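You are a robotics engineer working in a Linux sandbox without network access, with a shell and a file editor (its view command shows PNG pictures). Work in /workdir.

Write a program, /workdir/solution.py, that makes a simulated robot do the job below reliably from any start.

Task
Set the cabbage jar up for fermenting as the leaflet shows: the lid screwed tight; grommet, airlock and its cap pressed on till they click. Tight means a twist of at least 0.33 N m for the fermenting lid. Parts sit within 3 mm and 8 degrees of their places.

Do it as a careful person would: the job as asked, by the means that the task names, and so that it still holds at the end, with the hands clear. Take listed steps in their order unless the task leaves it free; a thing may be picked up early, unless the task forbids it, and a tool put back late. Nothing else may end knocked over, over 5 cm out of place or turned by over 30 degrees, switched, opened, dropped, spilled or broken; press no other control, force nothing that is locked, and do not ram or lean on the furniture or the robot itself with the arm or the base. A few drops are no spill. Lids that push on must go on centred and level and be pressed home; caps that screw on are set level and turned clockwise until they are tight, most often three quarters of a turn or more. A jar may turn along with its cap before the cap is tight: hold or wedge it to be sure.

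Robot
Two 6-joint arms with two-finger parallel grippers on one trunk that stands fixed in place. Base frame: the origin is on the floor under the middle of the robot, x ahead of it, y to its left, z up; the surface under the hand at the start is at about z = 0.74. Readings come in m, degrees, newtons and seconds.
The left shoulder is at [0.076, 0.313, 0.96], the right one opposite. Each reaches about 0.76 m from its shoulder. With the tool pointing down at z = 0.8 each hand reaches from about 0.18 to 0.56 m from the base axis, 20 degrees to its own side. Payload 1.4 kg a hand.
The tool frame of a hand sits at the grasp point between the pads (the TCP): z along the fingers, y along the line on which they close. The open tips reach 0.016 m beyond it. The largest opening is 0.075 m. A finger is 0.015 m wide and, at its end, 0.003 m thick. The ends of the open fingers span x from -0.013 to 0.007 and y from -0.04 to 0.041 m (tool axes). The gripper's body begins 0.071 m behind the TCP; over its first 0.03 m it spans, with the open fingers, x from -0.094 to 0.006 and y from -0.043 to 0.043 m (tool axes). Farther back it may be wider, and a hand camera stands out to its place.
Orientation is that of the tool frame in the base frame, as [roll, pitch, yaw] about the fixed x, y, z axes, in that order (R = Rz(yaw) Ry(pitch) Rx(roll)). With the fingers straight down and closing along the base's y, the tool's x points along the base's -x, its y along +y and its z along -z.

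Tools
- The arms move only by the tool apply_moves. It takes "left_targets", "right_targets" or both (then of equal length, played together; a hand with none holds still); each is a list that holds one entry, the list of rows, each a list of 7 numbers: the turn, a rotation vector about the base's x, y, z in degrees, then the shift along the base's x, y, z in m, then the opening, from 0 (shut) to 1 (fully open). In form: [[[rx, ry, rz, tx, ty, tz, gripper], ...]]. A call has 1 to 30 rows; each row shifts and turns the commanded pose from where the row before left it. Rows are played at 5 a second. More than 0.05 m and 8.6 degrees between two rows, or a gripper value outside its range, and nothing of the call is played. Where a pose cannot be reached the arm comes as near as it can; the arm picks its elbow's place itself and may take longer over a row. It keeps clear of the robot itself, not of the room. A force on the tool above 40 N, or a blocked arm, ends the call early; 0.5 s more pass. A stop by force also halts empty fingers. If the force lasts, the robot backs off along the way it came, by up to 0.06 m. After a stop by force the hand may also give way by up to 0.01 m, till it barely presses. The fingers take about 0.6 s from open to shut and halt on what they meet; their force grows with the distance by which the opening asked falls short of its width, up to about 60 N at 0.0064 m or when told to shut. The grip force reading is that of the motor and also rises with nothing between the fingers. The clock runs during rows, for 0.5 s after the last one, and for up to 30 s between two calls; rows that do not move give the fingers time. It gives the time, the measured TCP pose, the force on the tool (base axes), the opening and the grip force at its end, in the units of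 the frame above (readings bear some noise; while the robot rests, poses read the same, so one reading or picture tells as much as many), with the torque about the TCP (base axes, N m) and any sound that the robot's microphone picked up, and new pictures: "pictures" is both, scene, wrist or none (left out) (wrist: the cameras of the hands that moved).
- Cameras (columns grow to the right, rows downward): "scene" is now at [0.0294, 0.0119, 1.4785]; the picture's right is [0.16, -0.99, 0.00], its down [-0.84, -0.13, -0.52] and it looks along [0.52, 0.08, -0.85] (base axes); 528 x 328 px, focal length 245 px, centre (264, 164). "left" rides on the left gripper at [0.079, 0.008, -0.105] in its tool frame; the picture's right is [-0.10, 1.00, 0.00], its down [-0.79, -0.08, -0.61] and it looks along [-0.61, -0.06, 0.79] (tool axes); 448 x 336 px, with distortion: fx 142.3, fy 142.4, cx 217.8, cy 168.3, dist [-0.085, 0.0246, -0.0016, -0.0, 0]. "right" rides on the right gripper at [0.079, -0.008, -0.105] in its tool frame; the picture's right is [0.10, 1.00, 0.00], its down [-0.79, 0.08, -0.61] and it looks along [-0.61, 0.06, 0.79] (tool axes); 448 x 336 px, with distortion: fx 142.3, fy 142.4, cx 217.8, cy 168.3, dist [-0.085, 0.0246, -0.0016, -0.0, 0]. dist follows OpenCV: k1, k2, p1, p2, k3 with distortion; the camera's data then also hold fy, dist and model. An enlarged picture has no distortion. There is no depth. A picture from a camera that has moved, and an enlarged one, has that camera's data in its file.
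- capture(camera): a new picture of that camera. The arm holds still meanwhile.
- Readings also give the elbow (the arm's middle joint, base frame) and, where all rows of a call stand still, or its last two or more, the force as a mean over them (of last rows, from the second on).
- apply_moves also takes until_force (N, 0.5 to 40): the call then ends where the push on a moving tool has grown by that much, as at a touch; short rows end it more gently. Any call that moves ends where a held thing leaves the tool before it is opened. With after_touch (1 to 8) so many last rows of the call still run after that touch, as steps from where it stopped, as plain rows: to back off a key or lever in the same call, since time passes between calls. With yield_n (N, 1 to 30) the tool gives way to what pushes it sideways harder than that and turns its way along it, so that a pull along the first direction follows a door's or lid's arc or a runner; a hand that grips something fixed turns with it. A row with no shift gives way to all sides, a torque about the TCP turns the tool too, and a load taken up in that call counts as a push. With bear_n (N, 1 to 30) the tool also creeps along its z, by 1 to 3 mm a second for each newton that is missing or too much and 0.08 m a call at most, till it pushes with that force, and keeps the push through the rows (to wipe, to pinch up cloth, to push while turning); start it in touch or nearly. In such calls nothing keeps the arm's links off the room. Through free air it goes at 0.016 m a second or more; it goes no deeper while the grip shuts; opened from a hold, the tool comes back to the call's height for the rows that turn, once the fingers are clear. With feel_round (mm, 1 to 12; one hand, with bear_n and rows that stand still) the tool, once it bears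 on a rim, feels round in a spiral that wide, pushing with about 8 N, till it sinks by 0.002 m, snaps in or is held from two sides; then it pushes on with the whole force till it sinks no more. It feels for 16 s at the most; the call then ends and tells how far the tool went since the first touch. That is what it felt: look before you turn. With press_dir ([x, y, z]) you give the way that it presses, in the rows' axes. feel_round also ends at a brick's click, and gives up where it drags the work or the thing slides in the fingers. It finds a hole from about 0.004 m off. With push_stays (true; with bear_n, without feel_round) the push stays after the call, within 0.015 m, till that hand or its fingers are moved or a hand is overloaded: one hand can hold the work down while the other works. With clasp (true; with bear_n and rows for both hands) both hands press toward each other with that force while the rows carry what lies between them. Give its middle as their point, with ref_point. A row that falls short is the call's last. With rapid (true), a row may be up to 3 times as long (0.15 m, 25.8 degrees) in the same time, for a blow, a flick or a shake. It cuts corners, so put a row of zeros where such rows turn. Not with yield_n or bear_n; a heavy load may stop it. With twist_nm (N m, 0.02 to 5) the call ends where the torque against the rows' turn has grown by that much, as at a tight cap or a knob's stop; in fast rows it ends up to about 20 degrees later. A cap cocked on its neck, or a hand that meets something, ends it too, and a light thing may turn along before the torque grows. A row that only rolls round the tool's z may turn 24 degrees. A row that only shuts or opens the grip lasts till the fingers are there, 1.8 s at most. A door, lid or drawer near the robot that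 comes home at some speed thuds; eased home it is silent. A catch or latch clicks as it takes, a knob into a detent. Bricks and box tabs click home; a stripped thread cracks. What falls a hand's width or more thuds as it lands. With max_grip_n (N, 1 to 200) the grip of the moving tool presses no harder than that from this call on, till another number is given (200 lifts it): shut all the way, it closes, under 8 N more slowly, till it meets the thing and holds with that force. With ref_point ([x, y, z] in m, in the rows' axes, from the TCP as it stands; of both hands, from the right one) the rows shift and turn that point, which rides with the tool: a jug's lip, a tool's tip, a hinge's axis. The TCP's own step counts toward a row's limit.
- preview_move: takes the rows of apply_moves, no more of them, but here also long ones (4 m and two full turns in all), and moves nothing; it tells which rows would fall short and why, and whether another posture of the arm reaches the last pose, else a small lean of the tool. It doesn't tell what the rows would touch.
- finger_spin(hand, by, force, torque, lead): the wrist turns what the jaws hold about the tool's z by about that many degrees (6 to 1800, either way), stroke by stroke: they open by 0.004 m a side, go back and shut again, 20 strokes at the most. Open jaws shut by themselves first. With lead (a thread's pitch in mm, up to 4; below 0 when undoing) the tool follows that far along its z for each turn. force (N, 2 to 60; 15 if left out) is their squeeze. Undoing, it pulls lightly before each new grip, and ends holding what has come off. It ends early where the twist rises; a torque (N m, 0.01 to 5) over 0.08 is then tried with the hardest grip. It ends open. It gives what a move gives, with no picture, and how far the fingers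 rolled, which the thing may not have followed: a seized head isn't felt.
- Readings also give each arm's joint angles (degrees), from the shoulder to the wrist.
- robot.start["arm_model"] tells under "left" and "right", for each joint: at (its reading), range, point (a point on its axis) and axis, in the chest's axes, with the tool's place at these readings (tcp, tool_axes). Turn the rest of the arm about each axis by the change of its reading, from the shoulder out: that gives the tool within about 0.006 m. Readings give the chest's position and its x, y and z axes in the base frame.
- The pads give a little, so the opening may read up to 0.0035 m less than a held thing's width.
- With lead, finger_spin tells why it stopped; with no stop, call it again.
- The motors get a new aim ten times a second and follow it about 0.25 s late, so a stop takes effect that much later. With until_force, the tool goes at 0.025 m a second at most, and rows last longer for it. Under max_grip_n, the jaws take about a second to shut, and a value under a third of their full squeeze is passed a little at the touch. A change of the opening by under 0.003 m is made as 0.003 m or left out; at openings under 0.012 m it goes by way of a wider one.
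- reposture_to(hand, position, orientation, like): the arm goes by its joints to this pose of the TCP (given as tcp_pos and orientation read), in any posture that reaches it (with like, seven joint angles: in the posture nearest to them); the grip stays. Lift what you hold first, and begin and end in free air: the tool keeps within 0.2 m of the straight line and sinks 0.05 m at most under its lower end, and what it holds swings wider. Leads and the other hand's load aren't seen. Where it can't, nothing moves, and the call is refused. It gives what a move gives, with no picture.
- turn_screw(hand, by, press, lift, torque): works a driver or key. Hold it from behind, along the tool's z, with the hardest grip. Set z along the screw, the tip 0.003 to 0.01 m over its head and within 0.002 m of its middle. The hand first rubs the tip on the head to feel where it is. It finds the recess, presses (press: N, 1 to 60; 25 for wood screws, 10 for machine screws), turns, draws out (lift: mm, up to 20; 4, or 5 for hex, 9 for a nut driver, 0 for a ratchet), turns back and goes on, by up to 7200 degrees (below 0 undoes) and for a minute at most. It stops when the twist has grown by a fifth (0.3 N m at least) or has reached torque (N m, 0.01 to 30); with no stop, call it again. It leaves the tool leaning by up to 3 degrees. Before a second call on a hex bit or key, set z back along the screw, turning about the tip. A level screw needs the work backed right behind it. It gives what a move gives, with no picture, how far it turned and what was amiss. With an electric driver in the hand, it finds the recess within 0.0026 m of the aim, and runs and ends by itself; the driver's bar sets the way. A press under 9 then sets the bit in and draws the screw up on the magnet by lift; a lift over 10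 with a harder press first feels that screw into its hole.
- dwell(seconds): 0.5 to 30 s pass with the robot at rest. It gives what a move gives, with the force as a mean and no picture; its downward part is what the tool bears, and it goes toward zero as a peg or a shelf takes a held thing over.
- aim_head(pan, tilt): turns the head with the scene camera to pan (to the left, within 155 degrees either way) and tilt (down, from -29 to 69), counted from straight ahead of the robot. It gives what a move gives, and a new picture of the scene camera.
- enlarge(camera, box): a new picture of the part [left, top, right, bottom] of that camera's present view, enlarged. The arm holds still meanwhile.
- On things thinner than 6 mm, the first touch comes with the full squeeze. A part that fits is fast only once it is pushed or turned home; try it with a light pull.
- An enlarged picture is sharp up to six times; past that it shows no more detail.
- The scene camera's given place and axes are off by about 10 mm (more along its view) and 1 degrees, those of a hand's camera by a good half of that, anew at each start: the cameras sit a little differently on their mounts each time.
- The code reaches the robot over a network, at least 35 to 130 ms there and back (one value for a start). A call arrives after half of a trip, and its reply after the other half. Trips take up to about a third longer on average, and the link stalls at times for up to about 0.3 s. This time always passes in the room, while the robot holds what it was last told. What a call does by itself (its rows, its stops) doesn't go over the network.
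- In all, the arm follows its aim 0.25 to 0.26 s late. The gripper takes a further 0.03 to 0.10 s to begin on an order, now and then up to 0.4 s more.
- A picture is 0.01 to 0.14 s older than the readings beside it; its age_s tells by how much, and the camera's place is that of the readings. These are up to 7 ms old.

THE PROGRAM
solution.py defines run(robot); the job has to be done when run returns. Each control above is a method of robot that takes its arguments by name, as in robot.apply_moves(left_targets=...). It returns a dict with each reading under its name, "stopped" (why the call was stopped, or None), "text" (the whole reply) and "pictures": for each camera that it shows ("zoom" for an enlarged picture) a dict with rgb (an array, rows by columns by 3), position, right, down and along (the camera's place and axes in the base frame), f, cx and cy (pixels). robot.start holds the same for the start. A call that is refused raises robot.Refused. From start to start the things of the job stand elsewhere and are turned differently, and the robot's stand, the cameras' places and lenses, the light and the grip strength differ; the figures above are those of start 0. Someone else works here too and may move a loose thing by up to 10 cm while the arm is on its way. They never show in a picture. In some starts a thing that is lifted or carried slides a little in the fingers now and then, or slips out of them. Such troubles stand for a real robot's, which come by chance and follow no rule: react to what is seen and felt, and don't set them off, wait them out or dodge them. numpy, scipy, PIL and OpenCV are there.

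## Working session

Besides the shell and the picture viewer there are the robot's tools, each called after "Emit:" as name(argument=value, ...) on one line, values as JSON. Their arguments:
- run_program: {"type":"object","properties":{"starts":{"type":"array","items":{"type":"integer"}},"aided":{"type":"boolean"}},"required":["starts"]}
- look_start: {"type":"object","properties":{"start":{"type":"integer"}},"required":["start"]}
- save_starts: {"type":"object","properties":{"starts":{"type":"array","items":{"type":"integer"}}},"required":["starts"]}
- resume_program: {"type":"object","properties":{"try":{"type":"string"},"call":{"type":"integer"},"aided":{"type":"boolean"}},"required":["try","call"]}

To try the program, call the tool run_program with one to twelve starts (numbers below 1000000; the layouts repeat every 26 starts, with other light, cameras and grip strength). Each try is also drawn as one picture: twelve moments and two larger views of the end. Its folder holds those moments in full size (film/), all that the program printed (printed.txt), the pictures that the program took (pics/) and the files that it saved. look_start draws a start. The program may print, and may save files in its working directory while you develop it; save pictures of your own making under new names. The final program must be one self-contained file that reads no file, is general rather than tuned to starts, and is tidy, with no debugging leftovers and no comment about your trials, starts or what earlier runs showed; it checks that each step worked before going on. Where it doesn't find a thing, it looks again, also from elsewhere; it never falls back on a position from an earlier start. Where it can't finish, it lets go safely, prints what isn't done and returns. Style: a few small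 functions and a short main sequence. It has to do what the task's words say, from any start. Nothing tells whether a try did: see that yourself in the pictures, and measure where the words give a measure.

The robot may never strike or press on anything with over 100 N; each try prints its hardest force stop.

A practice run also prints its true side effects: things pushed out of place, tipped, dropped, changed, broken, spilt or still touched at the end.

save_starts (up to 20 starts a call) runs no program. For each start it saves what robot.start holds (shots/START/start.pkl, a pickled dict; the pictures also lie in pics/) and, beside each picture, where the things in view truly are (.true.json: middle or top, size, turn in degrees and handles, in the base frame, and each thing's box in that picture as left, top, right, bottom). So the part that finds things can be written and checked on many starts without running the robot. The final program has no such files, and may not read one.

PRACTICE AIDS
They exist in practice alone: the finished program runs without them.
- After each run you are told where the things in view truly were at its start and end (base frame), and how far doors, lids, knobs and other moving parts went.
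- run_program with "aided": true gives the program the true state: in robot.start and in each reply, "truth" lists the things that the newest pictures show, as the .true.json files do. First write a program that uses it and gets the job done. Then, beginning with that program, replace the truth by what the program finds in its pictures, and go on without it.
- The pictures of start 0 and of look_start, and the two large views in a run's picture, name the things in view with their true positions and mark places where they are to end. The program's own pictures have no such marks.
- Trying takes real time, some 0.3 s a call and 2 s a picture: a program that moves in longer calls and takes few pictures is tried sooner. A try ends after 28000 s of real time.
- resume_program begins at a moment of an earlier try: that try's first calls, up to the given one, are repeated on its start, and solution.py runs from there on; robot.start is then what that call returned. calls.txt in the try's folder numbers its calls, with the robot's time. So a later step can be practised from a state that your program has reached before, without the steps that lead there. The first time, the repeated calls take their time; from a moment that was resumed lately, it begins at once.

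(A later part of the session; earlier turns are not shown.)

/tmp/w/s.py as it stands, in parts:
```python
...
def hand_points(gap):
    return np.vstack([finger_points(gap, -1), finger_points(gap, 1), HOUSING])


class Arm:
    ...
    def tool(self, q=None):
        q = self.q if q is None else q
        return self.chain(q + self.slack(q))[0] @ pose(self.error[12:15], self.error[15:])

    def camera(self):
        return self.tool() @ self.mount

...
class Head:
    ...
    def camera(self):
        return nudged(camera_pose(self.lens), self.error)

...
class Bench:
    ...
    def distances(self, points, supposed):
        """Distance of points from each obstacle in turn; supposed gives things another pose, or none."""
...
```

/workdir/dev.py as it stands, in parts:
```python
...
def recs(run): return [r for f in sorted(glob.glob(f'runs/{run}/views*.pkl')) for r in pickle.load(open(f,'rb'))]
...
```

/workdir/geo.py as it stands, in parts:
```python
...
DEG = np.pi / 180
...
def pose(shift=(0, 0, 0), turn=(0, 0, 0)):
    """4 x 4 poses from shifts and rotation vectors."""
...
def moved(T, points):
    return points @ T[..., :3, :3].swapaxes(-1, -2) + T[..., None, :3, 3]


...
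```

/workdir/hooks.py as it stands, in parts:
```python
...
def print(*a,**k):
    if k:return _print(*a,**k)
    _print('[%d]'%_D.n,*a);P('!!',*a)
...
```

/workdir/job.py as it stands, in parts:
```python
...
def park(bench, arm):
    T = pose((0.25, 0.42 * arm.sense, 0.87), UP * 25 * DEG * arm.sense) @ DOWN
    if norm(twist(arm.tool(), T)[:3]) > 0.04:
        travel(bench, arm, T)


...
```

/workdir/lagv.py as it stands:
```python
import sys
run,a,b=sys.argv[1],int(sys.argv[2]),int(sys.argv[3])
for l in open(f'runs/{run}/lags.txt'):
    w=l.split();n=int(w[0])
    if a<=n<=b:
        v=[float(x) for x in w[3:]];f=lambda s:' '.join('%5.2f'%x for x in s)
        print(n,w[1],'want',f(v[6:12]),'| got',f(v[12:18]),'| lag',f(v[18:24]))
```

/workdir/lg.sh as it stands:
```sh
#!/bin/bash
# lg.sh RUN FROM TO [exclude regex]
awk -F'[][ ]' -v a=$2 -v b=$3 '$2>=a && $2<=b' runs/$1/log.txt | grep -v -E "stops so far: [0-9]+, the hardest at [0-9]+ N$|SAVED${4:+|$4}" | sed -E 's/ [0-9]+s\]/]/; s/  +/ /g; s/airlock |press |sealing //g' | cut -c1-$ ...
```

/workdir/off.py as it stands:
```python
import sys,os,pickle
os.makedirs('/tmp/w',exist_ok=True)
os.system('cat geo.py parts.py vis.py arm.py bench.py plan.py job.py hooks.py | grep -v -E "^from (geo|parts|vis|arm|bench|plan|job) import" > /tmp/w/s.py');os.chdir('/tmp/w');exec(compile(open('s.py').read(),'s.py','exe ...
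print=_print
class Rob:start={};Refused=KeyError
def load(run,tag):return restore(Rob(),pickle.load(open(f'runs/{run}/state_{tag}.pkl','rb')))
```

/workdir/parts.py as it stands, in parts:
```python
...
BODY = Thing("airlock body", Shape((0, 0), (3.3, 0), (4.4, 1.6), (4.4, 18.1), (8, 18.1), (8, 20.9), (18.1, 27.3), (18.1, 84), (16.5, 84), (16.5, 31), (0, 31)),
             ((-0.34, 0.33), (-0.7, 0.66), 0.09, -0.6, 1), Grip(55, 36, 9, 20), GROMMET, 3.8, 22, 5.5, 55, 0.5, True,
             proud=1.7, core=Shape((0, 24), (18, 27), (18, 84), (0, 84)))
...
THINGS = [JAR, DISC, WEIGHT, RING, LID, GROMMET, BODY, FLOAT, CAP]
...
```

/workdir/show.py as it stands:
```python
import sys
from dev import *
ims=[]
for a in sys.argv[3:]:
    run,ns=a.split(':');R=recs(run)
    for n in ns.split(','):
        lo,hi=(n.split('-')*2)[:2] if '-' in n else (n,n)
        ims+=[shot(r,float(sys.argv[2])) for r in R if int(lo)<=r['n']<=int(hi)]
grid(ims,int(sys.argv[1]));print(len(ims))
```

Emit:
run_program(starts=[2,3,4,6,7,8,12,14], aided=true)

```text
start 2: the program ran to its end; ended at 1110 s after 651 calls; force stops 0; side effects: none; picture: runs/034_start2/film.png
truly, at the start (base frame, m): cabbage jar middle [0.511, 0.063, 0.811], turned -17.0 degrees; press disc middle [0.447, 0.175, 0.768], turned -90.0 degrees; stoneware weight middle [0.534, 0.172, 0.764], turned 123.0 degrees; sealing ring middle [0.447, 0.26, 0.76], turned -90.0 degrees; airlock float middle [0.603, -0.031, 0.758], turned -31.0 degrees; fermenting lid middle [0.541, 0.287, 0.766], turned -1.0 degrees; rubber grommet middle [0.386, -0.162, 0.751], turned -112.0 degrees; airlock body middle [0.641, -0.186, 0.757], turned -110.0 degrees; airlock cap middle [0.41, -0.039, 0.753], turned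 147.0 degrees; black hose plug middle [0.438, 0.533, 0.756], turned -37.0 degrees; black hose plug middle [0.438, 0.571, 0.756], turned 36.0 degrees; yellow hose plug middle [0.438, 0.609, 0.756], turned -13.0 degrees; yellow hose plug middle [0.438, 0.647, 0.756], turned 13.0 degrees; airlock board middle [0.502, -0.12, 0.753], turned -90.0 degrees; black hose middle [0.542, 0.552, 0.753]; short hose board middle [0.552, 0.59, 0.744], turned -90.0 degrees
truly, at the end (base frame, m): cabbage jar middle [0.267, -0.007, 0.811], turned -52.0 degrees; press disc middle [0.267, -0.008, 0.86], turned -137.0 degrees; stoneware weight middle [0.266, -0.008, 0.86], turned 67.0 degrees; airlock float middle [0.266, -0.006, 0.959], turned -15.0 degrees; fermenting lid middle [0.267, -0.007, 0.886], turned -92.0 degrees; rubber grommet middle [0.267, -0.007, 0.905], turned -68.0 degrees; airlock body middle [0.267, -0.007, 0.94], turned 44.0 degrees; airlock cap middle [0.267, -0.007, 0.978], turned 165.0 degrees; green hose plug middle [0.438, -0.413, 0.756], turned 10.0 degrees; green hose plug middle [0.438, -0.451, 0.756], turned -15.0 degrees; red hose plug middle [0.438, -0.491, 0.756], turned 5.0 degrees; black hose plug middle [0.438, 0.533, 0.756], turned -37.0 degrees; red hose plug middle [0.438, -0.529, 0.756], turned -19.0 degrees; black hose middle [0.542, 0.552, 0.753]; jar weight board middle [0.502, 0.22, 0.748], turned -90.0 degrees; long hose board middle [0.552, -0.51, 0.744], turned -90.0 degrees
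[651] real 1375 s, 174 views, settle 2.2

start 3: the program ran to its end; ended at 1302 s after 749 calls; force stops 0; side effects: none; picture: runs/034_start3/film.png
truly, at the start (base frame, m): cabbage jar middle [0.537, 0.042, 0.811], turned 146.0 degrees; press disc middle [0.414, 0.161, 0.768], turned 23.0 degrees; stoneware weight middle [0.543, 0.205, 0.764], turned -100.0 degrees; sealing ring middle [0.447, 0.26, 0.76], turned -90.0 degrees; airlock float middle [0.437, -0.187, 0.766], turned 28.0 degrees; fermenting lid middle [0.596, 0.316, 0.763], turned -166.0 degrees; rubber grommet middle [0.579, -0.206, 0.752], turned 176.0 degrees; airlock body middle [0.622, -0.074, 0.758], turned 0.0 degrees; airlock cap middle [0.386, -0.08, 0.753], turned -107.0 degrees; black hose plug middle [0.438, 0.533, 0.756], turned -37.0 degrees; black hose plug middle [0.438, 0.571, 0.756], turned 36.0 degrees; airlock board middle [0.502, -0.12, 0.753], turned -90.0 degrees; yellow hose plug middle [0.438, 0.609, 0.756], turned -13.0 degrees; yellow hose plug middle [0.438, 0.647, 0.756], turned 13.0 degrees; green hose plug middle [0.438, -0.413, 0.756], turned 10.0 degrees; black hose middle [0.542, 0.552, 0.753]
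truly, at the end (base frame, m): cabbage jar middle [0.25, -0.043, 0.811], turned 69.0 degrees; press disc middle [0.249, -0.044, 0.86], turned -62.0 degrees; stoneware weight middle [0.249, -0.043, 0.86], turned 155.0 degrees; airlock float middle [0.251, -0.044, 0.959], turned 65.0 degrees; fermenting lid middle [0.25, -0.043, 0.886], turned 77.0 degrees; rubber grommet middle [0.25, -0.043, 0.905], turned -43.0 degrees; airlock body middle [0.25, -0.043, 0.94], turned 148.0 degrees; airlock cap middle [0.25, -0.043, 0.978], turned -98.0 degrees; green hose plug middle [0.438, -0.413, 0.756], turned 10.0 degrees; green hose plug middle [0.438, -0.451, 0.756], turned -15.0 degrees; red hose plug middle [0.438, -0.491, 0.756], turned 5.0 degrees; red hose plug middle [0.438, -0.529, 0.756], turned -19.0 degrees; long hose board middle [0.552, -0.51, 0.744], turned -90.0 degrees; jar weight board middle [0.502, 0.22, 0.748], turned -90.0 degrees; green hose middle [0.576, -0.431, 0.752]; black hose middle [0.542, 0.552, 0.753]
[558] airlock body: the fingers missed the airlock body
[691] airlock cap: a pose is out of reach
[749] real 1637 s, 190 views, settle 1.8

start 4: the program ran to its end; ended at 1290 s after 653 calls; force stops 0; side effects: none; picture: runs/034_start4/film.png
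truly, at the start (base frame, m): cabbage jar middle [0.444, 0.06, 0.811], turned 99.0 degrees; press disc middle [0.447, 0.175, 0.768], turned -90.0 degrees; stoneware weight middle [0.582, 0.149, 0.764], turned 77.0 degrees; sealing ring middle [0.447, 0.26, 0.76], turned -90.0 degrees; airlock float middle [0.416, -0.142, 0.766], turned -16.0 degrees; fermenting lid middle [0.533, 0.276, 0.766], turned 173.0 degrees; rubber grommet middle [0.439, -0.057, 0.759], turned 170.0 degrees; airlock body middle [0.477, -0.105, 0.766], turned -66.0 degrees; airlock cap middle [0.491, -0.206, 0.753], turned 2.0 degrees; green hose plug middle [0.438, -0.451, 0.756], turned -15.0 degrees; red hose plug middle [0.438, -0.491, 0.756], turned 5.0 degrees; black hose plug middle [0.438, 0.533, 0.756], turned -37.0 degrees; green hose plug middle [0.438, -0.413, 0.756], turned 10.0 degrees; red hose plug middle [0.438, -0.529, 0.756], turned -19.0 degrees; black hose plug middle [0.438, 0.571, 0.756], turned 36.0 degrees; yellow hose plug middle [0.438, 0.609, 0.756], turned -13.0 degrees
truly, at the end (base frame, m): cabbage jar middle [0.255, -0.008, 0.811], turned 63.0 degrees; press disc middle [0.254, -0.007, 0.86], turned -154.0 degrees; stoneware weight middle [0.254, -0.006, 0.86], turned 23.0 degrees; airlock float middle [0.416, -0.142, 0.766], turned -16.0 degrees; fermenting lid middle [0.255, -0.008, 0.886], turned 129.0 degrees; rubber grommet middle [0.255, -0.008, 0.905], turned 159.0 degrees; airlock body middle [0.477, -0.104, 0.766], turned 109.0 degrees; airlock cap middle [0.491, -0.206, 0.753], turned 2.0 degrees; green hose plug middle [0.438, -0.413, 0.756], turned 10.0 degrees; green hose plug middle [0.438, -0.451, 0.756], turned -15.0 degrees; red hose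 plug middle [0.438, -0.491, 0.756], turned 5.0 degrees; red hose plug middle [0.438, -0.529, 0.756], turned -19.0 degrees; long hose board middle [0.552, -0.51, 0.744], turned -90.0 degrees; green hose middle [0.576, -0.431, 0.752]; black hose middle [0.542, 0.552, 0.753]; jar weight board middle [0.502, 0.22, 0.748], turned -90.0 degrees
[35] jar: stopped in row 8 (left hand): the held thing left the tool; the commanded pose is now the measured one
[91] press disc: the press disc is not where it was
[443] airlock body: the airlock body is not where it was
[462] airlock body: the airlock body is not where it was
[481] airlock body: the airlock body is not where it was
[500] airlock body: the airlock body is not where it was
[519] airlock body: the airlock body is not where it was
[538] airlock body: the airlock body is not where it was
[557] airlock body: the airlock body is not where it was
[574] airlock body: the airlock body is not where it was
[592] airlock body: the airlock body is not where it was
[611] airlock body: the airlock body is not where it was
[630] airlock body: the airlock body is not where it was
[649] airlock body: the airlock body is not where it was
[649] Not done: airlock body, airlock float, airlock cap
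[653] real 1579 s, 231 views, settle 1.8

start 6: the program ran to its end; ended at 1245 s after 709 calls; force stops 0; side effects: none; picture: runs/034_start6/film.png
truly, at the start (base frame, m): cabbage jar middle [0.465, 0.095, 0.811], turned 135.0 degrees; press disc middle [0.437, 0.216, 0.768], turned -2.0 degrees; stoneware weight middle [0.571, 0.21, 0.764], turned -134.0 degrees; sealing ring middle [0.447, 0.31, 0.76], turned -90.0 degrees; airlock float middle [0.401, -0.165, 0.752], turned -21.0 degrees; fermenting lid middle [0.541, 0.359, 0.766], turned -163.0 degrees; rubber grommet middle [0.531, -0.05, 0.759], turned 5.0 degrees; airlock body middle [0.472, 0.026, 0.757], turned 75.0 degrees; airlock cap middle [0.495, -0.15, 0.755], turned 157.0 degrees; airlock board middle [0.502, -0.07, 0.753], turned -90.0 degrees; jar weight board middle [0.502, 0.27, 0.748], turned -90.0 degrees; green hose plug middle [0.438, -0.363, 0.756], turned 10.0 degrees; green hose plug middle [0.438, -0.401, 0.756], turned -15.0 degrees; red hose plug middle [0.438, -0.441, 0.756], turned 5.0 degrees; green hose middle [0.576, -0.381, 0.752]
truly, at the end (base frame, m): cabbage jar middle [0.265, -0.01, 0.811], turned 102.0 degrees; press disc middle [0.266, -0.011, 0.86], turned -48.0 degrees; stoneware weight middle [0.266, -0.01, 0.86], turned 178.0 degrees; airlock float middle [0.263, -0.012, 0.959], turned -167.0 degrees; fermenting lid middle [0.265, -0.01, 0.886], turned 140.0 degrees; rubber grommet middle [0.265, -0.01, 0.905], turned 74.0 degrees; airlock body middle [0.265, -0.01, 0.94], turned -23.0 degrees; airlock cap middle [0.265, -0.01, 0.978], turned -90.0 degrees; red hose plug middle [0.438, -0.441, 0.756], turned 5.0 degrees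; green hose plug middle [0.438, -0.401, 0.756], turned -15.0 degrees; red hose plug middle [0.438, -0.479, 0.756], turned -19.0 degrees; green hose plug middle [0.438, -0.363, 0.756], turned 10.0 degrees; jar weight board middle [0.502, 0.27, 0.748], turned -90.0 degrees; long hose board middle [0.552, -0.46, 0.744], turned -90.0 degrees; red hose middle [0.576, -0.461, 0.752]; green hose middle [0.576, -0.381, 0.752]
[362] grommet: the grommet does not go in
[709] real 1550 s, 186 views, settle 2.0

start 7: the program ran to its end; ended at 1173 s after 666 calls; force stops 0; side effects: none; picture: runs/034_start7/film.png
truly, at the start (base frame, m): cabbage jar middle [0.457, 0.094, 0.811], turned 176.0 degrees; press disc middle [0.447, 0.225, 0.768], turned -90.0 degrees; stoneware weight middle [0.546, 0.201, 0.764], turned 88.0 degrees; sealing ring middle [0.447, 0.31, 0.76], turned -90.0 degrees; airlock float middle [0.408, -0.131, 0.766], turned -57.0 degrees; fermenting lid middle [0.568, 0.34, 0.766], turned 35.0 degrees; rubber grommet middle [0.46, 0.013, 0.752], turned 27.0 degrees; airlock body middle [0.509, -0.089, 0.766], turned -75.0 degrees; airlock cap middle [0.477, -0.147, 0.756], turned 178.0 degrees; red hose plug middle [0.438, -0.441, 0.756], turned 5.0 degrees; red hose plug middle [0.438, -0.479, 0.756], turned -19.0 degrees; green hose plug middle [0.438, -0.401, 0.756], turned -15.0 degrees; green hose plug middle [0.438, -0.363, 0.756], turned 10.0 degrees; black hose plug middle [0.438, 0.583, 0.756], turned -37.0 degrees; black hose plug middle [0.438, 0.621, 0.756], turned 36.0 degrees; yellow hose plug middle [0.438, 0.659, 0.756], turned -13.0 degrees
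truly, at the end (base frame, m): cabbage jar middle [0.265, -0.007, 0.811], turned 142.0 degrees; press disc middle [0.264, -0.007, 0.86], turned -132.0 degrees; stoneware weight middle [0.264, -0.007, 0.86], turned 25.0 degrees; airlock float middle [0.265, -0.008, 0.959], turned -25.0 degrees; fermenting lid middle [0.265, -0.007, 0.886], turned -33.0 degrees; rubber grommet middle [0.265, -0.007, 0.905], turned 164.0 degrees; airlock body middle [0.265, -0.007, 0.94], turned -120.0 degrees; airlock cap middle [0.265, -0.007, 0.978], turned -150.0 degrees; green hose plug middle [0.438, -0.401, 0.756], turned -15.0 degrees; red hose plug middle [0.438, -0.441, 0.756], turned 5.0 degrees; green hose plug middle [0.438, -0.363, 0.756], turned 10.0 degrees; red hose plug middle [0.438, -0.479, 0.756], turned -19.0 degrees; long hose board middle [0.552, -0.46, 0.744], turned -90.0 degrees; jar weight board middle [0.502, 0.27, 0.748], turned -90.0 degrees; green hose middle [0.576, -0.381, 0.752]; red hose middle [0.576, -0.461, 0.752]
[425] airlock body: the airlock body has slipped
[457] airlock body: stopped in row 8 (right hand): the held thing left the tool; the commanded pose is now the measured one
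[603] airlock cap: stopped in row 8 (right hand): the held thing left the tool; the commanded pose is now the measured one
[666] real 1472 s, 188 views, settle 2.0

start 8: the program ran to its end; ended at 954 s after 539 calls; force stops 0; side effects: kraut lock is still touched; picture: runs/034_start8/film.png
truly, at the start (base frame, m): cabbage jar middle [0.482, 0.045, 0.811], turned -90.0 degrees; press disc middle [0.437, 0.177, 0.768], turned 110.0 degrees; stoneware weight middle [0.577, 0.14, 0.764], turned 63.0 degrees; sealing ring middle [0.447, 0.26, 0.76], turned -90.0 degrees; airlock float middle [0.491, -0.159, 0.766], turned -180.0 degrees; fermenting lid middle [0.559, 0.32, 0.764], turned 139.0 degrees; rubber grommet middle [0.524, -0.07, 0.76], turned -70.0 degrees; airlock body middle [0.589, -0.087, 0.766], turned -90.0 degrees; airlock cap middle [0.431, -0.167, 0.756], turned 154.0 degrees; black hose plug middle [0.438, 0.533, 0.756], turned -37.0 degrees; black hose plug middle [0.438, 0.571, 0.756], turned 36.0 degrees; airlock board middle [0.502, -0.12, 0.753], turned -90.0 degrees; yellow hose plug middle [0.438, 0.609, 0.756], turned -13.0 degrees; yellow hose plug middle [0.438, 0.647, 0.756], turned 13.0 degrees; black hose middle [0.542, 0.552, 0.753]; green hose plug middle [0.438, -0.413, 0.756], turned 10.0 degrees
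truly, at the end (base frame, m): cabbage jar middle [0.265, -0.011, 0.811], turned -111.0 degrees; press disc middle [0.265, -0.013, 0.86], turned 62.0 degrees; stoneware weight middle [0.265, -0.012, 0.86], turned 11.0 degrees; airlock float middle [0.491, -0.159, 0.766], turned -180.0 degrees; fermenting lid middle [0.265, -0.011, 0.886], turned 65.0 degrees; rubber grommet middle [0.265, -0.011, 0.905], turned -52.0 degrees; airlock body middle [0.246, -0.415, 0.859], turned -178.0 degrees; airlock cap middle [0.431, -0.167, 0.756], turned 154.0 degrees; green hose plug middle [0.438, -0.413, 0.756], turned 10.0 degrees; green hose plug middle [0.438, -0.451, 0.756], turned -15.0 degrees; red hose plug middle [0.438, -0.491, 0.756], turned 5.0 degrees; red hose plug middle [0.438, -0.529, 0.756], turned -19.0 degrees; black hose plug middle [0.438, 0.533, 0.756], turned -37.0 degrees; black hose plug middle [0.438, 0.571, 0.756], turned 36.0 degrees; yellow hose plug middle [0.438, 0.609, 0.756], turned -13.0 degrees; yellow hose plug middle [0.438, 0.647, 0.756], turned 13.0 degrees
[515] airlock body: the airlock body goes in askew
[517] airlock body: the airlock body sits badly in the fingers
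[519] airlock body: the airlock body sits badly in the fingers
[521] airlock body: the airlock body sits badly in the fingers
[523] airlock body: the airlock body sits badly in the fingers
[525] airlock body: the airlock body sits badly in the fingers
[527] airlock body: the airlock body sits badly in the fingers
[529] airlock body: the airlock body sits badly in the fingers
[531] airlock body: the airlock body sits badly in the fingers
[533] airlock body: the airlock body sits badly in the fingers
[535] airlock body: the airlock body sits badly in the fingers
[535] Not done: airlock body, airlock float, airlock cap
[539] real 1246 s, 144 views, settle 1.7

start 12: the program ran to its end; ended at 1089 s after 651 calls; force stops 0; side effects: none; picture: runs/034_start12/film.png
truly, at the start (base frame, m): cabbage jar middle [0.507, 0.052, 0.811], turned -1.0 degrees; press disc middle [0.447, 0.175, 0.768], turned -90.0 degrees; stoneware weight middle [0.557, 0.175, 0.764], turned -90.0 degrees; sealing ring middle [0.447, 0.26, 0.76], turned -90.0 degrees; airlock float middle [0.379, -0.145, 0.752], turned 87.0 degrees; fermenting lid middle [0.552, 0.26, 0.766], turned -90.0 degrees; rubber grommet middle [0.565, -0.072, 0.759], turned -106.0 degrees; airlock body middle [0.56, -0.279, 0.758], turned 95.0 degrees; airlock cap middle [0.477, -0.101, 0.756], turned 51.0 degrees; black hose plug middle [0.438, 0.533, 0.756], turned -37.0 degrees; black hose plug middle [0.438, 0.571, 0.756], turned 36.0 degrees; airlock board middle [0.502, -0.12, 0.753], turned -90.0 degrees; yellow hose plug middle [0.438, 0.609, 0.756], turned -13.0 degrees; yellow hose plug middle [0.438, 0.647, 0.756], turned 13.0 degrees; black hose middle [0.542, 0.552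, 0.753]; green hose plug middle [0.438, -0.413, 0.756], turned 10.0 degrees
truly, at the end (base frame, m): cabbage jar middle [0.265, -0.007, 0.811], turned -33.0 degrees; press disc middle [0.265, -0.008, 0.86], turned -133.0 degrees; stoneware weight middle [0.265, -0.008, 0.86], turned -144.0 degrees; airlock float middle [0.267, -0.007, 0.959], turned 22.0 degrees; fermenting lid middle [0.265, -0.007, 0.886], turned -163.0 degrees; rubber grommet middle [0.265, -0.007, 0.905], turned -61.0 degrees; airlock body middle [0.265, -0.007, 0.94], turned 72.0 degrees; airlock cap middle [0.265, -0.007, 0.978], turned 101.0 degrees; green hose plug middle [0.438, -0.413, 0.756], turned 10.0 degrees; green hose plug middle [0.438, -0.451, 0.756], turned -15.0 degrees; red hose plug middle [0.438, -0.491, 0.756], turned 5.0 degrees; black hose plug middle [0.438, 0.533, 0.756], turned -37.0 degrees; red hose plug middle [0.438, -0.529, 0.756], turned -19.0 degrees; jar weight board middle [0.502, 0.22, 0.748], turned -90.0 degrees; black hose middle [0.542, 0.552, 0.753]; long hose board middle [0.552, -0.51, 0.744], turned -90.0 degrees
[651] real 1356 s, 169 views, settle 2.4

start 14: the program ran to its end; ended at 1028 s after 580 calls; force stops 0; side effects: kraut lock is still touched; picture: runs/034_start14/film.png
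truly, at the start (base frame, m): cabbage jar middle [0.47, 0.037, 0.811], turned -90.0 degrees; press disc middle [0.447, 0.175, 0.768], turned -90.0 degrees; stoneware weight middle [0.523, 0.171, 0.764], turned 24.0 degrees; sealing ring middle [0.447, 0.26, 0.76], turned -90.0 degrees; airlock float middle [0.493, -0.223, 0.752], turned -175.0 degrees; fermenting lid middle [0.564, 0.288, 0.766], turned 46.0 degrees; rubber grommet middle [0.486, -0.093, 0.759], turned -111.0 degrees; airlock body middle [0.514, -0.157, 0.766], turned 173.0 degrees; airlock cap middle [0.381, -0.118, 0.753], turned -123.0 degrees; black hose plug middle [0.438, 0.533, 0.756], turned -37.0 degrees; black hose plug middle [0.438, 0.571, 0.756], turned 36.0 degrees; airlock board middle [0.502, -0.12, 0.753], turned -90.0 degrees; yellow hose plug middle [0.438, 0.609, 0.756], turned -13.0 degrees; yellow hose plug middle [0.438, 0.647, 0.756], turned 13.0 degrees; black hose middle [0.542, 0.552, 0.753]; green hose plug middle [0.438, -0.413, 0.756], turned 10.0 degrees
truly, at the end (base frame, m): cabbage jar middle [0.297, 0.12, 0.787], turned 162.0 degrees; press disc middle [0.312, 0.167, 0.781], turned 161.0 degrees; stoneware weight middle [0.312, 0.168, 0.782], turned -20.0 degrees; airlock float middle [0.493, -0.223, 0.752], turned -175.0 degrees; fermenting lid middle [0.32, 0.192, 0.786], turned -17.0 degrees; rubber grommet middle [0.207, 0.418, 0.752], turned 176.0 degrees; airlock body middle [0.259, 0.415, 0.851], turned 104.0 degrees; airlock cap middle [0.381, -0.118, 0.753], turned -123.0 degrees; green hose plug middle [0.438, -0.413, 0.756], turned 10.0 degrees; green hose plug middle [0.438, -0.451, 0.756], turned -15.0 degrees; red hose plug middle [0.438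, -0.491, 0.756], turned 5.0 degrees; red hose plug middle [0.438, -0.529, 0.756], turned -19.0 degrees; black hose plug middle [0.438, 0.533, 0.756], turned -37.0 degrees; long hose board middle [0.552, -0.51, 0.744], turned -90.0 degrees; black hose middle [0.542, 0.552, 0.753]; jar weight board middle [0.502, 0.22, 0.748], turned -90.0 degrees
[185] sealing ring: stopped in row 6 (left hand): the held thing left the tool; the commanded pose is now the measured one
[248] lid: the lid is not where it was
[530] airlock body: the airlock body is not where it was
[568] airlock body: the jar is not where it was
[569] airlock body: the airlock body sits badly in the fingers
[570] airlock body: the airlock body sits badly in the fingers
[571] airlock body: the airlock body sits badly in the fingers
[572] airlock body: the airlock body sits badly in the fingers
[573] airlock body: the airlock body sits badly in the fingers
[574] airlock body: the airlock body sits badly in the fingers
[575] airlock body: the airlock body sits badly in the fingers
[576] airlock body: the airlock body sits badly in the fingers
[577] airlock body: the airlock body sits badly in the fingers
[577] Not done: airlock body, airlock float, airlock cap
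[580] real 1358 s, 169 views, settle 2.0
```

```bash
cd /workdir && grep -h "##" runs/034_start14/log.txt | cut -c1-140; W=135 ./lg.sh 034_start14 235 520 "see left lid|see right lid|see scene" | head -90
```

```text
[13 17s] ## jar disc [-23.0 138.0] foot 8 tilt 0 weight [ 53.0 134.0] foot 8 tilt 0 jar [0.47, 0.037, 0.811]
[53 111s] ## press disc disc [168.0 184.0] foot 8 tilt 0 weight [244.0 180.0] foot 8 tilt 0 jar [0.279, -0.009, 0.811]
[110 196s] ## weight disc [-1.0  0.0] foot 100 tilt 0 weight [244.0 180.0] foot 8 tilt 0 jar [0.279, -0.009, 0.811]
[161 286s] ## sealing ring disc [ 1.0 -1.0] foot 100 tilt 0 weight [1.0 0.0] foot 104 tilt 0 jar [0.279, -0.009, 0.811]
[230 397s] ## lid disc [ 1.0 -1.0] foot 100 tilt 0 weight [1.0 0.0] foot 104 tilt 0 jar [0.279, -0.009, 0.811]
[407 700s] ## grommet disc [ 1.0 -1.0] foot 100 tilt 0 weight [ 0.0 -1.0] foot 104 tilt 0 jar [0.279, -0.008, 0.811]
[471 808s] ## airlock body disc [ 1.0 -1.0] foot 100 tilt 0 weight [ 0.0 -1.0] foot 104 tilt 0 jar [0.279, -0.008, 0.811]
[243] route lid left tilt 8 grip 28 5 q [ 1.8 60.6 55.0 50.7 91.3 -11.4] spare None 0.6s
[248] grasp left lid gap 54.9
[248] !! lid: the lid is not where it was
[262] route lid left tilt 8 grip 28 5 q [ 0.8 61.5 53.9 52.0 95.9 19.6] spare None 0.7s
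[272] grasp left lid gap 40.8
[274] sight lid q 0.67 0.68 moved [-1.0 -0.1 -0.3] 0.4 deg tilt 1.3
[276] see left jar q 0.75 step 1.2 err [-22.3 1.5 0.4] tilt 0.0/0
[276] see left ring q 0.71 step 0.9 err [-22.3 -0.4 0.2] tilt 0.0/0
[276] sight lid q 0.58 0.58 0.75 0.71 moved [ 0.2 -0.1 -0.1] 0.1 deg tilt 0.4 off [ -2.5 0.9 175.9] TRUE rel [-3.0 3.0] foot 175 tilt 1
[279] see left jar q 0.84 step 0.1 err [-22.2 0.6 0.4] tilt 0.0/0
[279] sight lid q 0.58 0.58 0.84 moved [ 0.1 0.1 -0.0] 0.3 deg tilt 1.9 off [ 0.5 -2.3 152.3] TRUE rel [-1.0 0.0] foot 153 tilt 3
[281] see left jar q 0.83 step 0.1 err [-22.2 0.5 0.4] tilt 0.0/0
[281] sight lid q 0.61 0.61 0.83 moved [ 0.3 0.0 -0.1] 0.3 deg tilt 0.8 off [ 0.0 -1.3 147.5] TRUE rel [-1.0 0.0] foot 148 tilt 2
[288] push 0 f [-1.7, 4.4, 3.4] t [-0.06, -0.11, 0.01] z 180.5 q5 1 gap 40.8
[289] sight lid q 0.57 0.57 moved [-1.4 0.1 0.0] 2.8 deg tilt 1.9
[290] push 0 f [-0.5, 2.0, 2.8] t [-0.01, 0.01, 0.0] z 177.8 q5 1 gap 40.8
[290] let go lid [ -2.2 2.8 137.3] TRUE rel [-2.0 4.0] foot 138 tilt 7
[298] see left jar q 0.86 step 0.0 err [-22.1 0.7 0.3] tilt 0.0/0
[298] seated lid inf [ -1.0 0.1 136.3] tilt 5.3 TRUE rel [-2.0 4.0] foot 138 tilt 7
[298] route lid left tilt 8 grip 28 5 q [58.8 16.8 97.6 46.1 92.8 -2.1] spare None 0.6s
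[306] grasp left lid gap 41.1
[308] sight lid q 0.60 0.60 moved [-1.2 -0.2 -0.1] 0.7 deg tilt 6.7
[310] see left jar q 0.75 step 0.6 err [-21.7 1.0 0.3] tilt 0.0/0
[310] see left ring q 0.85 step 0.5 err [-21.5 -0.4 0.1] tilt 0.0/0
[310] sight lid q 0.58 0.58 0.75 0.85 moved [ 0.0 0.0 -0.1] 0.1 deg tilt 0.2 off [ -2.4 0.5 176.4] TRUE rel [-4.0 4.0] foot 177 tilt 1
[312] see left jar q 0.84 step 0.1 err [-21.4 0.7 0.3] tilt 0.0/0
[312] sight lid q 0.56 0.56 0.84 0.27 moved [ 0.1 0.0 -0.0] 0.2 deg tilt 1.3 off [ 0.7 -3.2 152.8] TRUE rel [-1.0 -1.0] foot 153 tilt 2
[315] see left jar q 0.84 step 0.1 err [-21.4 0.7 0.3] tilt 0.0/0
[315] sight lid q 0.56 0.57 0.84 moved [ 0.1 0.0 -0.1] 0.2 deg tilt 0.7 off [ -0.0 -0.6 150.6] TRUE rel [-1.0 2.0] foot 150 tilt 2
[320] push 0 f [-1.4, 2.0, 3.8] t [-0.14, 0.02, 0.0] z 178.7 q5 -4 gap 41.1
[321] sight lid q 0.58 0.57 moved [-0.2 0.0 0.2] 0.4 deg tilt 0.3
[322] push 0 f [0.0, 1.0, 1.8] t [-0.11, 0.01, 0.04] z 178.4 q5 -4 gap 41.1
[322] let go lid [ -0.9 -0.2 139.1] TRUE rel [-1.0 3.0] foot 141 tilt 2
[330] see left jar q 0.91 step 0.0 err [-21.6 -0.3 0.3] tilt 0.0/0
[330] seated lid 1.3 [ 1.2 -0.6 134.8] tilt 1.0 TRUE rel [0.0 0.0] foot 135 tilt 0
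[340] grasp left lid gap 40.8
[341] push 12 f [1.1, -3.2, 8.8] t [0.06, 0.0, 0.0] z 171.6 q5 52 gap 40.8
[342] push 12 f [1.7, -3.2, 9.2] t [0.18, 0.19, 0.04] z 171.3 q5 -38 gap 40.5
[342] let go lid [ -3.6 -6.5 133.9] TRUE rel [0.0 0.0] foot 133 tilt 0
[356] grasp left lid gap 40.5
[357] push 12 f [0.7, 0.7, 5.8] t [-0.1, 0.03, -0.06] z 169.4 q5 53 gap 40.5
[358] push 12 f [0.4, -3.3, 9.2] t [0.07, -0.01, 0.1] z 169.0 q5 -37 gap 40.2
[358] let go lid [ -1.1 -2.2 129.9] TRUE rel [0.0 0.0] foot 131 tilt 0
[368] grasp left lid gap 41.1
[369] push 12 f [0.4, 0.0, 6.5] t [-0.15, 0.04, 0.0] z 168.2 q5 53 gap 41.1
[370] push 12 f [0.8, -2.5, 9.2] t [0.06, 0.25, 0.07] z 167.4 q5 -37 gap 40.8
[370] let go lid [ -1.6 -0.6 128.8] TRUE rel [0.0 0.0] foot 129 tilt 0
[382] grasp left lid gap 41.4
[383] push 12 f [2.4, -1.1, 11.5] t [-0.26, 0.02, 0.0] z 164.3 q5 54 gap 41.4
[384] >> apply_moves stopped in row 19 (left hand): the torque grew by the amount asked; the commanded pose is now the measured one
[385] let go lid [ 1.9 0.9 127.7] TRUE rel [0.0 0.0] foot 128 tilt 0
[399] grasp right lid gap 40.8
[401] push 28 f [1.7, -0.5, 20.6] t [0.06, 0.22, -0.06] z 163.8 q5 -19 gap 40.5
[402] push 28 f [-0.2, -1.8, 20.0] t [0.08, 0.05, 0.27] z 162.6 q5 -14 gap 39.9
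[403] push 28 f [1.6, 0.0, 20.2] t [0.02, 0.05, 0.63] z 162.4 q5 -12 gap 39.9
[404] push 28 f [0.0, 0.9, 20.0] t [0.07, 0.0, 0.83] z 162.1 q5 -11 gap 39.6
[404] let go lid [ -0.3 -1.2 123.6] TRUE rel [0.0 0.0] foot 128 tilt 0
[407] ## grommet disc [ 1.0 -1.0] foot 100 tilt 0 weight [ 0.0 -1.0] foot 104 tilt 0 jar [0.279, -0.008, 0.811]
[420] see right grommet q 0.95 step 2.6 err [-23.1 -2.9 0.6] tilt 0.4/0
[420] route grommet right tilt 8 grip 17 5 q [24.0 51.5 74.9 44.4 96.4 50.7] spare None 0.8s
[423] see right grommet q 0.90 step 0.3 err [-22.6 -2.8 0.5] tilt 1.9/0
[425] see right grommet q 0.91 step 4.0 err [-23.7 1.2 -0.4] tilt 4.1/0
[430] >> apply_moves stopped in row 2 (right hand): the held thing left the tool; the commanded pose is now the measured one
[431] grasp right grommet gap 22.5
[433] sight grommet q 0.42 0.49 moved [-4.9 0.5 3.3] 0.4 deg tilt 3.7
[435] sight grommet q 0.61 0.61 0.71 moved [-0.6 0.0 0.8] 0.2 deg tilt 1.6 off [-6.3 8.2 67.6] TRUE rel [-9.0 4.0] foot 200 tilt 3
[438] sight grommet q 0.71 0.73 0.72 moved [ 2.6 -0.6 -3.2] 0.8 deg tilt 1.5 off [-2.5 -0.3 46.9] TRUE rel [-4.0 -1.0] foot 177 tilt 3
[441] sight grommet q 0.75 0.76 0.70 moved [ 1.1 -0.3 -1.6] 0.4 deg tilt 1.6 off [ 0.5 -0.0 42.7] TRUE rel [1.0 0.0] foot 171 tilt 3
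[446] push 0 f [-1.6, -2.4, 6.1] t [0.04, -0.09, 0.0] z 192.0 q5 11 gap 26.7
[447] >> apply_moves stopped in row 5 (right hand): it sank and bears again, or is held from two sides; the commanded pose is now the m
[449] sight grommet q 0.83 0.83 moved [-1.2 0.2 -0.3] 4.8 deg tilt 5.4
[450] push 0 f [-1.1, -2.3, 2.7] t [-0.02, 0.03, -0.01] z 184.6 q5 11 gap 26.4
[450] let go grommet [-1.3 0.2 28.8] TRUE rel [ 0.0 -1.0] foot 157 tilt 7
[458] see right grommet q 0.91 step 1.2 err [-14.5 -7.5 1.5] tilt 0.6/0
[458] seated grommet 0.9 [-0.9 0.1 28.4] tilt 0.4 TRUE rel [-1.0 0.0] foot 155 tilt 0
[461] see right grommet q 0.93 step 0.8 err [-14.5 -7.3 2.2] tilt 0.8/0
[463] see right grommet q 0.96 step 0.2 err [-14.6 -7.1 2.3] tilt 0.9/0
[467] push 2 f [0.3, 1.5, 0.4] t [0.01, -0.02, 0.0] z 192.6 q5 33 gap 15.0
[468] push 11 f [0.9, 0.6, 5.8] t [0.0, 0.07, 0.0] z 191.8 q5 33 gap 15.0
[469] push 20 f [-0.8, -0.1, 12.2] t [0.02, 0.06, 0.04] z 190.7 q5 33 gap 15.0
[470] >> apply_moves heard: snap
[470] push 29 f [0.9, 1.2, 21.5] t [0.13, 0.17, -0.01] z 189.1 q5 33 gap 15.0
[471] ## body disc [ 1.0 -1.0] foot 100 tilt 0 weight [ 0.0 -1.0] foot 104 tilt 0 jar [0.279, -0.008, 0.811]
[484] see right body q 0.79 step 2.0 err [-17.9 0.6 1.9] tilt 92.0/90
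[484] route body right tilt 75 grip 55 9 q [ 29.9 72.0 42.9 69.9 107.6 -54.6] spare None 4.1s
[488] see right body q 0.88 step 1.0 err [-17.1 0.8 2.2] tilt 91.3/90
[490] see right body q 0.82 step 0.6 err [-16.4 1.2 2.1] tilt 91.2/90
[492] grasp right body gap 34.8
[494] sight body q 0.74 0.72 moved [-1.2 -0.4 1.7] 1.2 deg tilt 90.4
[496] sight body q 0.85 0.85 0.27 0.24 moved [ 3.4 -0.2 4.0] 3.3 deg tilt 3.2 off [ 1.0 1.4 53.5] TRUE rel [ 2.0 -5.0] foot 219 tilt 4
```

```bash
cd /workdir && W=150 ./lg.sh 034_start14 497 570 "see scene" | head -40; cat > t24.py <<'EOF'
from dev import *
import sys
for run in sorted(glob.glob('runs/'+sys.argv[1]+'*')):
    print(run[5:],*['%d:%.1f/%.2f'%(r['n'],r['gap']*1000,max(f['q'] for f in r['fits'][:2])) for r in recs(run[5:]) if r['held']=='grommet'])
EOF
python t24.py 034
```

```text
[499] see right lid q 0.68 step 3.9 err [-12.4 -2.0 -0.3] tilt 0.0/0
[499] see right grommet q 0.92 step 0.4 err [-12.0 -2.0 -0.3] tilt 0.0/0
[499] sight body q 0.86 0.87 0.68 0.92 moved [ 0.1 -0.0 -0.2] 0.2 deg tilt 1.7 off [ 8.4 -0.9 60.3] TRUE rel [ 6.0 -3.0] foot 216 tilt 2
[501] see right lid q 0.69 step 0.8 err [-11.8 -1.3 -0.3] tilt 0.1/0
[501] see right grommet q 0.94 step 0.1 err [-11.7 -1.2 -0.3] tilt 0.1/0
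[501] sight body q 0.88 0.90 0.69 0.94 moved [ 0.1 -0.0 -0.2] 0.1 deg tilt 1.5 off [ 3.3 -0.6 32.3] TRUE rel [ 2.0 -2.0] foot 187 tilt 2
[507] see right lid q 0.67 step 0.2 err [-11.6 -1.2 -0.3] tilt 0.1/0
[507] see right grommet q 0.92 step 0.3 err [-11.3 -1.4 -0.3] tilt 0.1/0
[507] sight body q 0.88 0.88 0.67 0.92 moved [-0.1 0.1 0.2] 0.5 deg tilt 1.4 off [ 0.1 1.6 27.5] TRUE rel [-1.0 0.0] foot 182 tilt 1
[514] push 0 f [-0.1, 0.2, -0.2] t [0.05, 0.04, 0.03] z 229.1 q5 -14 gap 34.5
[515] sight body q 0.80 0.81 moved [ 0.1 -0.2 -0.0] 0.5 deg tilt 1.1
[516] push 0 f [-0.2, 0.8, -0.7] t [0.02, 0.0, 0.01] z 222.2 q5 -14 gap 34.5
[516] let go body [-0.4 0.5 7.6] TRUE rel [0.0 1.0] foot 162 tilt 3
[526] see left body q 0.62 step 9.7 err [-19.2 -7.9 -1.9] tilt 1.5/0
[526] seated body 9.7 [-6.7 -7.0 4.4] tilt 1.5 TRUE rel [0.0 0.0] foot 160 tilt 0
[526] route body right tilt 50 grip 55 9 q [ 53.2 -16.1 135.3 8.8 86.5 -9.1] spare None 1.1s
[527] MOVED cabbage jar [0.279, -0.008, 0.811] [0.306, 0.115, 0.787]
[527] >> apply_moves heard: thud
[530] grasp right body gap 54.6
[530] !! body: the body is not where it was
[548] see left body q 0.66 step 122.0 err [-20.1 -3.3 -3.9] tilt 94.7/97
[548] route body left tilt 60 grip 55 9 q [-10.6 44.8 105.0 48.7 64.8 46.0] spare None 1.2s
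[551] see left body q 0.64 step 1.8 err [-18.7 -2.5 -3.5] tilt 95.7/97
[553] see left body q 0.66 step 0.9 err [-17.5 -2.5 -3.4] tilt 95.7/97
[556] grasp left body gap 35.4
[558] sight body q 0.64 0.72 moved [-14.2 -0.6 18.1] 17.4 deg tilt 78.7
[559] MOVED cabbage jar [0.301, 0.114, 0.791] [0.297, 0.12, 0.787]
[559] >> apply_moves heard: pop
[561] sight body q 0.50 0.59 0.09 0.09 moved [-13.5 0.3 10.5] 13.6 deg tilt 14.7 off [ 0.2 -16.6 63.0] TRUE rel [-10.0 10.0] foot 218 tilt 21
[562] see left jar q 0.55 step 2.4 err [-26.5 3.6 24.0] tilt 0.0/90
[564] sight body q 0.58 0.64 0.11 0.06 moved [-8.0 -0.4 8.8] 7.7 deg tilt 6.3 off [ 2.1 -4.0 43.2] TRUE rel [-17.0 17.0] foot 205 tilt 5
[567] sight body q 0.69 0.60 0.10 0.05 moved [-1.4 0.1 2.9] 0.5 deg tilt 0.1 off [ 0.7 -1.1 47.9] TRUE rel [-18.0 18.0] foot 212 tilt 2
[568] !! body: the jar is not where it was
[569] !! body: the body sits badly in the fingers
[570] !! body: the body sits badly in the fingers
034_start12 394:23.5/0.65 396:23.5/0.69 399:26.2/0.90 402:26.2/0.79 407:26.2/0.83
034_start14 433:22.5/0.49 435:22.5/0.61 438:24.9/0.73 441:26.7/0.76 449:26.4/0.83
034_start2 380:23.2/0.75 382:23.2/0.69 387:26.5/0.81 393:26.5/0.87 397:26.5/0.87
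034_start3 501:23.7/0.74 503:23.7/0.72 505:26.5/0.94 508:26.9/0.89 510:26.9/0.91
034_start4 389:23.5/0.76 391:23.5/0.75 393:25.3/0.78 396:26.7/0.86 405:26.7/0.92
034_start6 345:23.8/0.70 347:23.8/0.68 353:27.2/0.80 356:27.2/0.80 361:27.2/0.83 393:23.1/0.69 395:23.1/0.77 398:26.9/0.82 401:26.9/0.82 403:26.9/0.91
034_start7 354:23.5/0.70 357:23.5/0.68 359:26.2/0.78 362:26.9/0.75 366:26.9/0.62
034_start8 415:24.0/0.73 417:24.0/0.73 419:25.2/0.84 423:26.4/0.76 426:26.4/0.96
```

```bash
cd /workdir && python lagv.py 034_start14 518 528; cat > t25.py <<'EOF'
from off import *
import glob
R=[r for f in sorted(glob.glob('runs/034_start14/views*.pkl')) for r in pickle.load(open(f,'rb'))]
r=[r for r in R if r['n']==526][0];b=load('034_start14','body')
for t,(p,h) in zip(THINGS,r['things']):t.pose,t.home=p,h
arm=b.arms[0];arm.q=r['q'];arm.gap=r['gap'];print(arm.q/DEG,arm.tool()[:3,3]*1000,arm.tool()[:3,2],arm.camera()[:3,3]*1000,'body',BODY.pose[:3,3]*1000)
def fol(path):
    P=np.array([arm.q,*path]);fine=np.concatenate([np.linspace(a,c,2,endpoint=False) for a,c in zip(P,P[1:])])
    for q in fine[:12]:
        pts=moved(arm.tool(q),hand_points(arm.gap));d=np.array(list(b.distances(pts,{})));print(q/DEG,arm.tool(q)[:3,3]*1000,'%.0f'%(d.min()*1000),hand_points(arm.gap)[d.min(0).argmin()]*1000)
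arm.follow=fol;park(b,arm)
EOF
python t25.py; python show.py 3 0.8 034_start14:526 034_start4:438-443 034_start8:513-515
```

```text
519 r want -0.00 -5.12 -7.85 13.08 -0.00 -0.00 | got -0.09 -5.30 -7.75 11.88 -0.10 -0.09 | lag  0.10 -0.98 -1.46  2.12  0.02  0.08
522 r want -0.00 -2.13 -9.15 11.32 -0.00 -0.00 | got -0.28 -2.05 -9.30 11.01 -0.21 -0.03 | lag  0.28 -1.10 -1.28  2.08  0.12  0.03
523 r want -72.53 28.51 -7.76 44.44 30.89  4.47 | got -72.65 27.95 -7.86 45.47 30.86  4.44 | lag -0.24  1.41 -1.23  0.95  0.95  0.93
525 l want 87.14 19.05 -57.85 30.51 -0.33  1.53 | got 86.77 19.60 -58.19 30.43 -0.61  2.76 | lag  0.56  1.02 -1.05 -1.15 -0.65 -0.47
527 l want -86.45 -19.35 57.90 -30.19  0.48 -3.30 | got -86.27 -20.03 58.42 -29.76  1.72 -4.47 | lag -0.69 -1.05  0.16 -1.62 -0.14  0.26
[55.9 23.2 67.6 75.6 91.8 -2.8] [ 263.5   -2.6 1008.7] [ 0.1 -0.1 -1.0] [ 219.1   81.7 1103.5] body [267.7  -9.4 899.3]
[55.9 23.2 67.6 75.6 91.8 -2.8] [ 263.5   -2.6 1008.7] 21 [-5.0 37.0 16.0]
[53.2 22.6 69.4 74.7 91.8 -2.9] [ 276.2    9.6 1004.7] 7 [ -5.0 -37.0  16.0]
[50.5 22.0 71.2 73.7 91.8 -3.0] [ 288.1   22.4 1000.6] 1 [  5.0 -37.0  16.0]
[47.7 21.3 73.0 72.8 91.8 -3.1] [299.2  35.7 996.5] -1 [ -5.0 -37.0  16.0]
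[45.0 20.7 74.8 71.9 91.8 -3.2] [309.5  49.6 992.4] 13 [-13.0 -40.3   8.0]
[42.3 20.1 76.6 70.9 91.9 -3.3] [318.9  63.9 988.2] 29 [-14.3 -43.5  -4.0]
[39.6 19.5 78.4 70.0 91.9 -3.4] [327.4  78.7 984.0] 43 [-12.0 -46.6 -11.0]
[36.9 18.9 80.2 69.0 91.9 -3.6] [335.1  93.7 979.7] 59 [-16.0 -50.0 -19.0]
[34.2 18.3 82.1 68.1 91.9 -3.7] [341.8 109.1 975.5] 73 [-14.6 -61.0 -44.0]
[31.4 17.7 83.9 67.1 91.9 -3.8] [347.6 124.6 971.2] 87 [ -3.8 -54.1 -27.0]
[28.7 17.1 85.7 66.2 92.0 -3.9] [352.4 140.4 966.8] 102 [-14.6 -54.1 -27.0]
[26.0 16.5 87.5 65.3 92.0 -4.0] [356.3 156.3 962.5] 115 [ -3.3 -58.1 -36.0]
5
```

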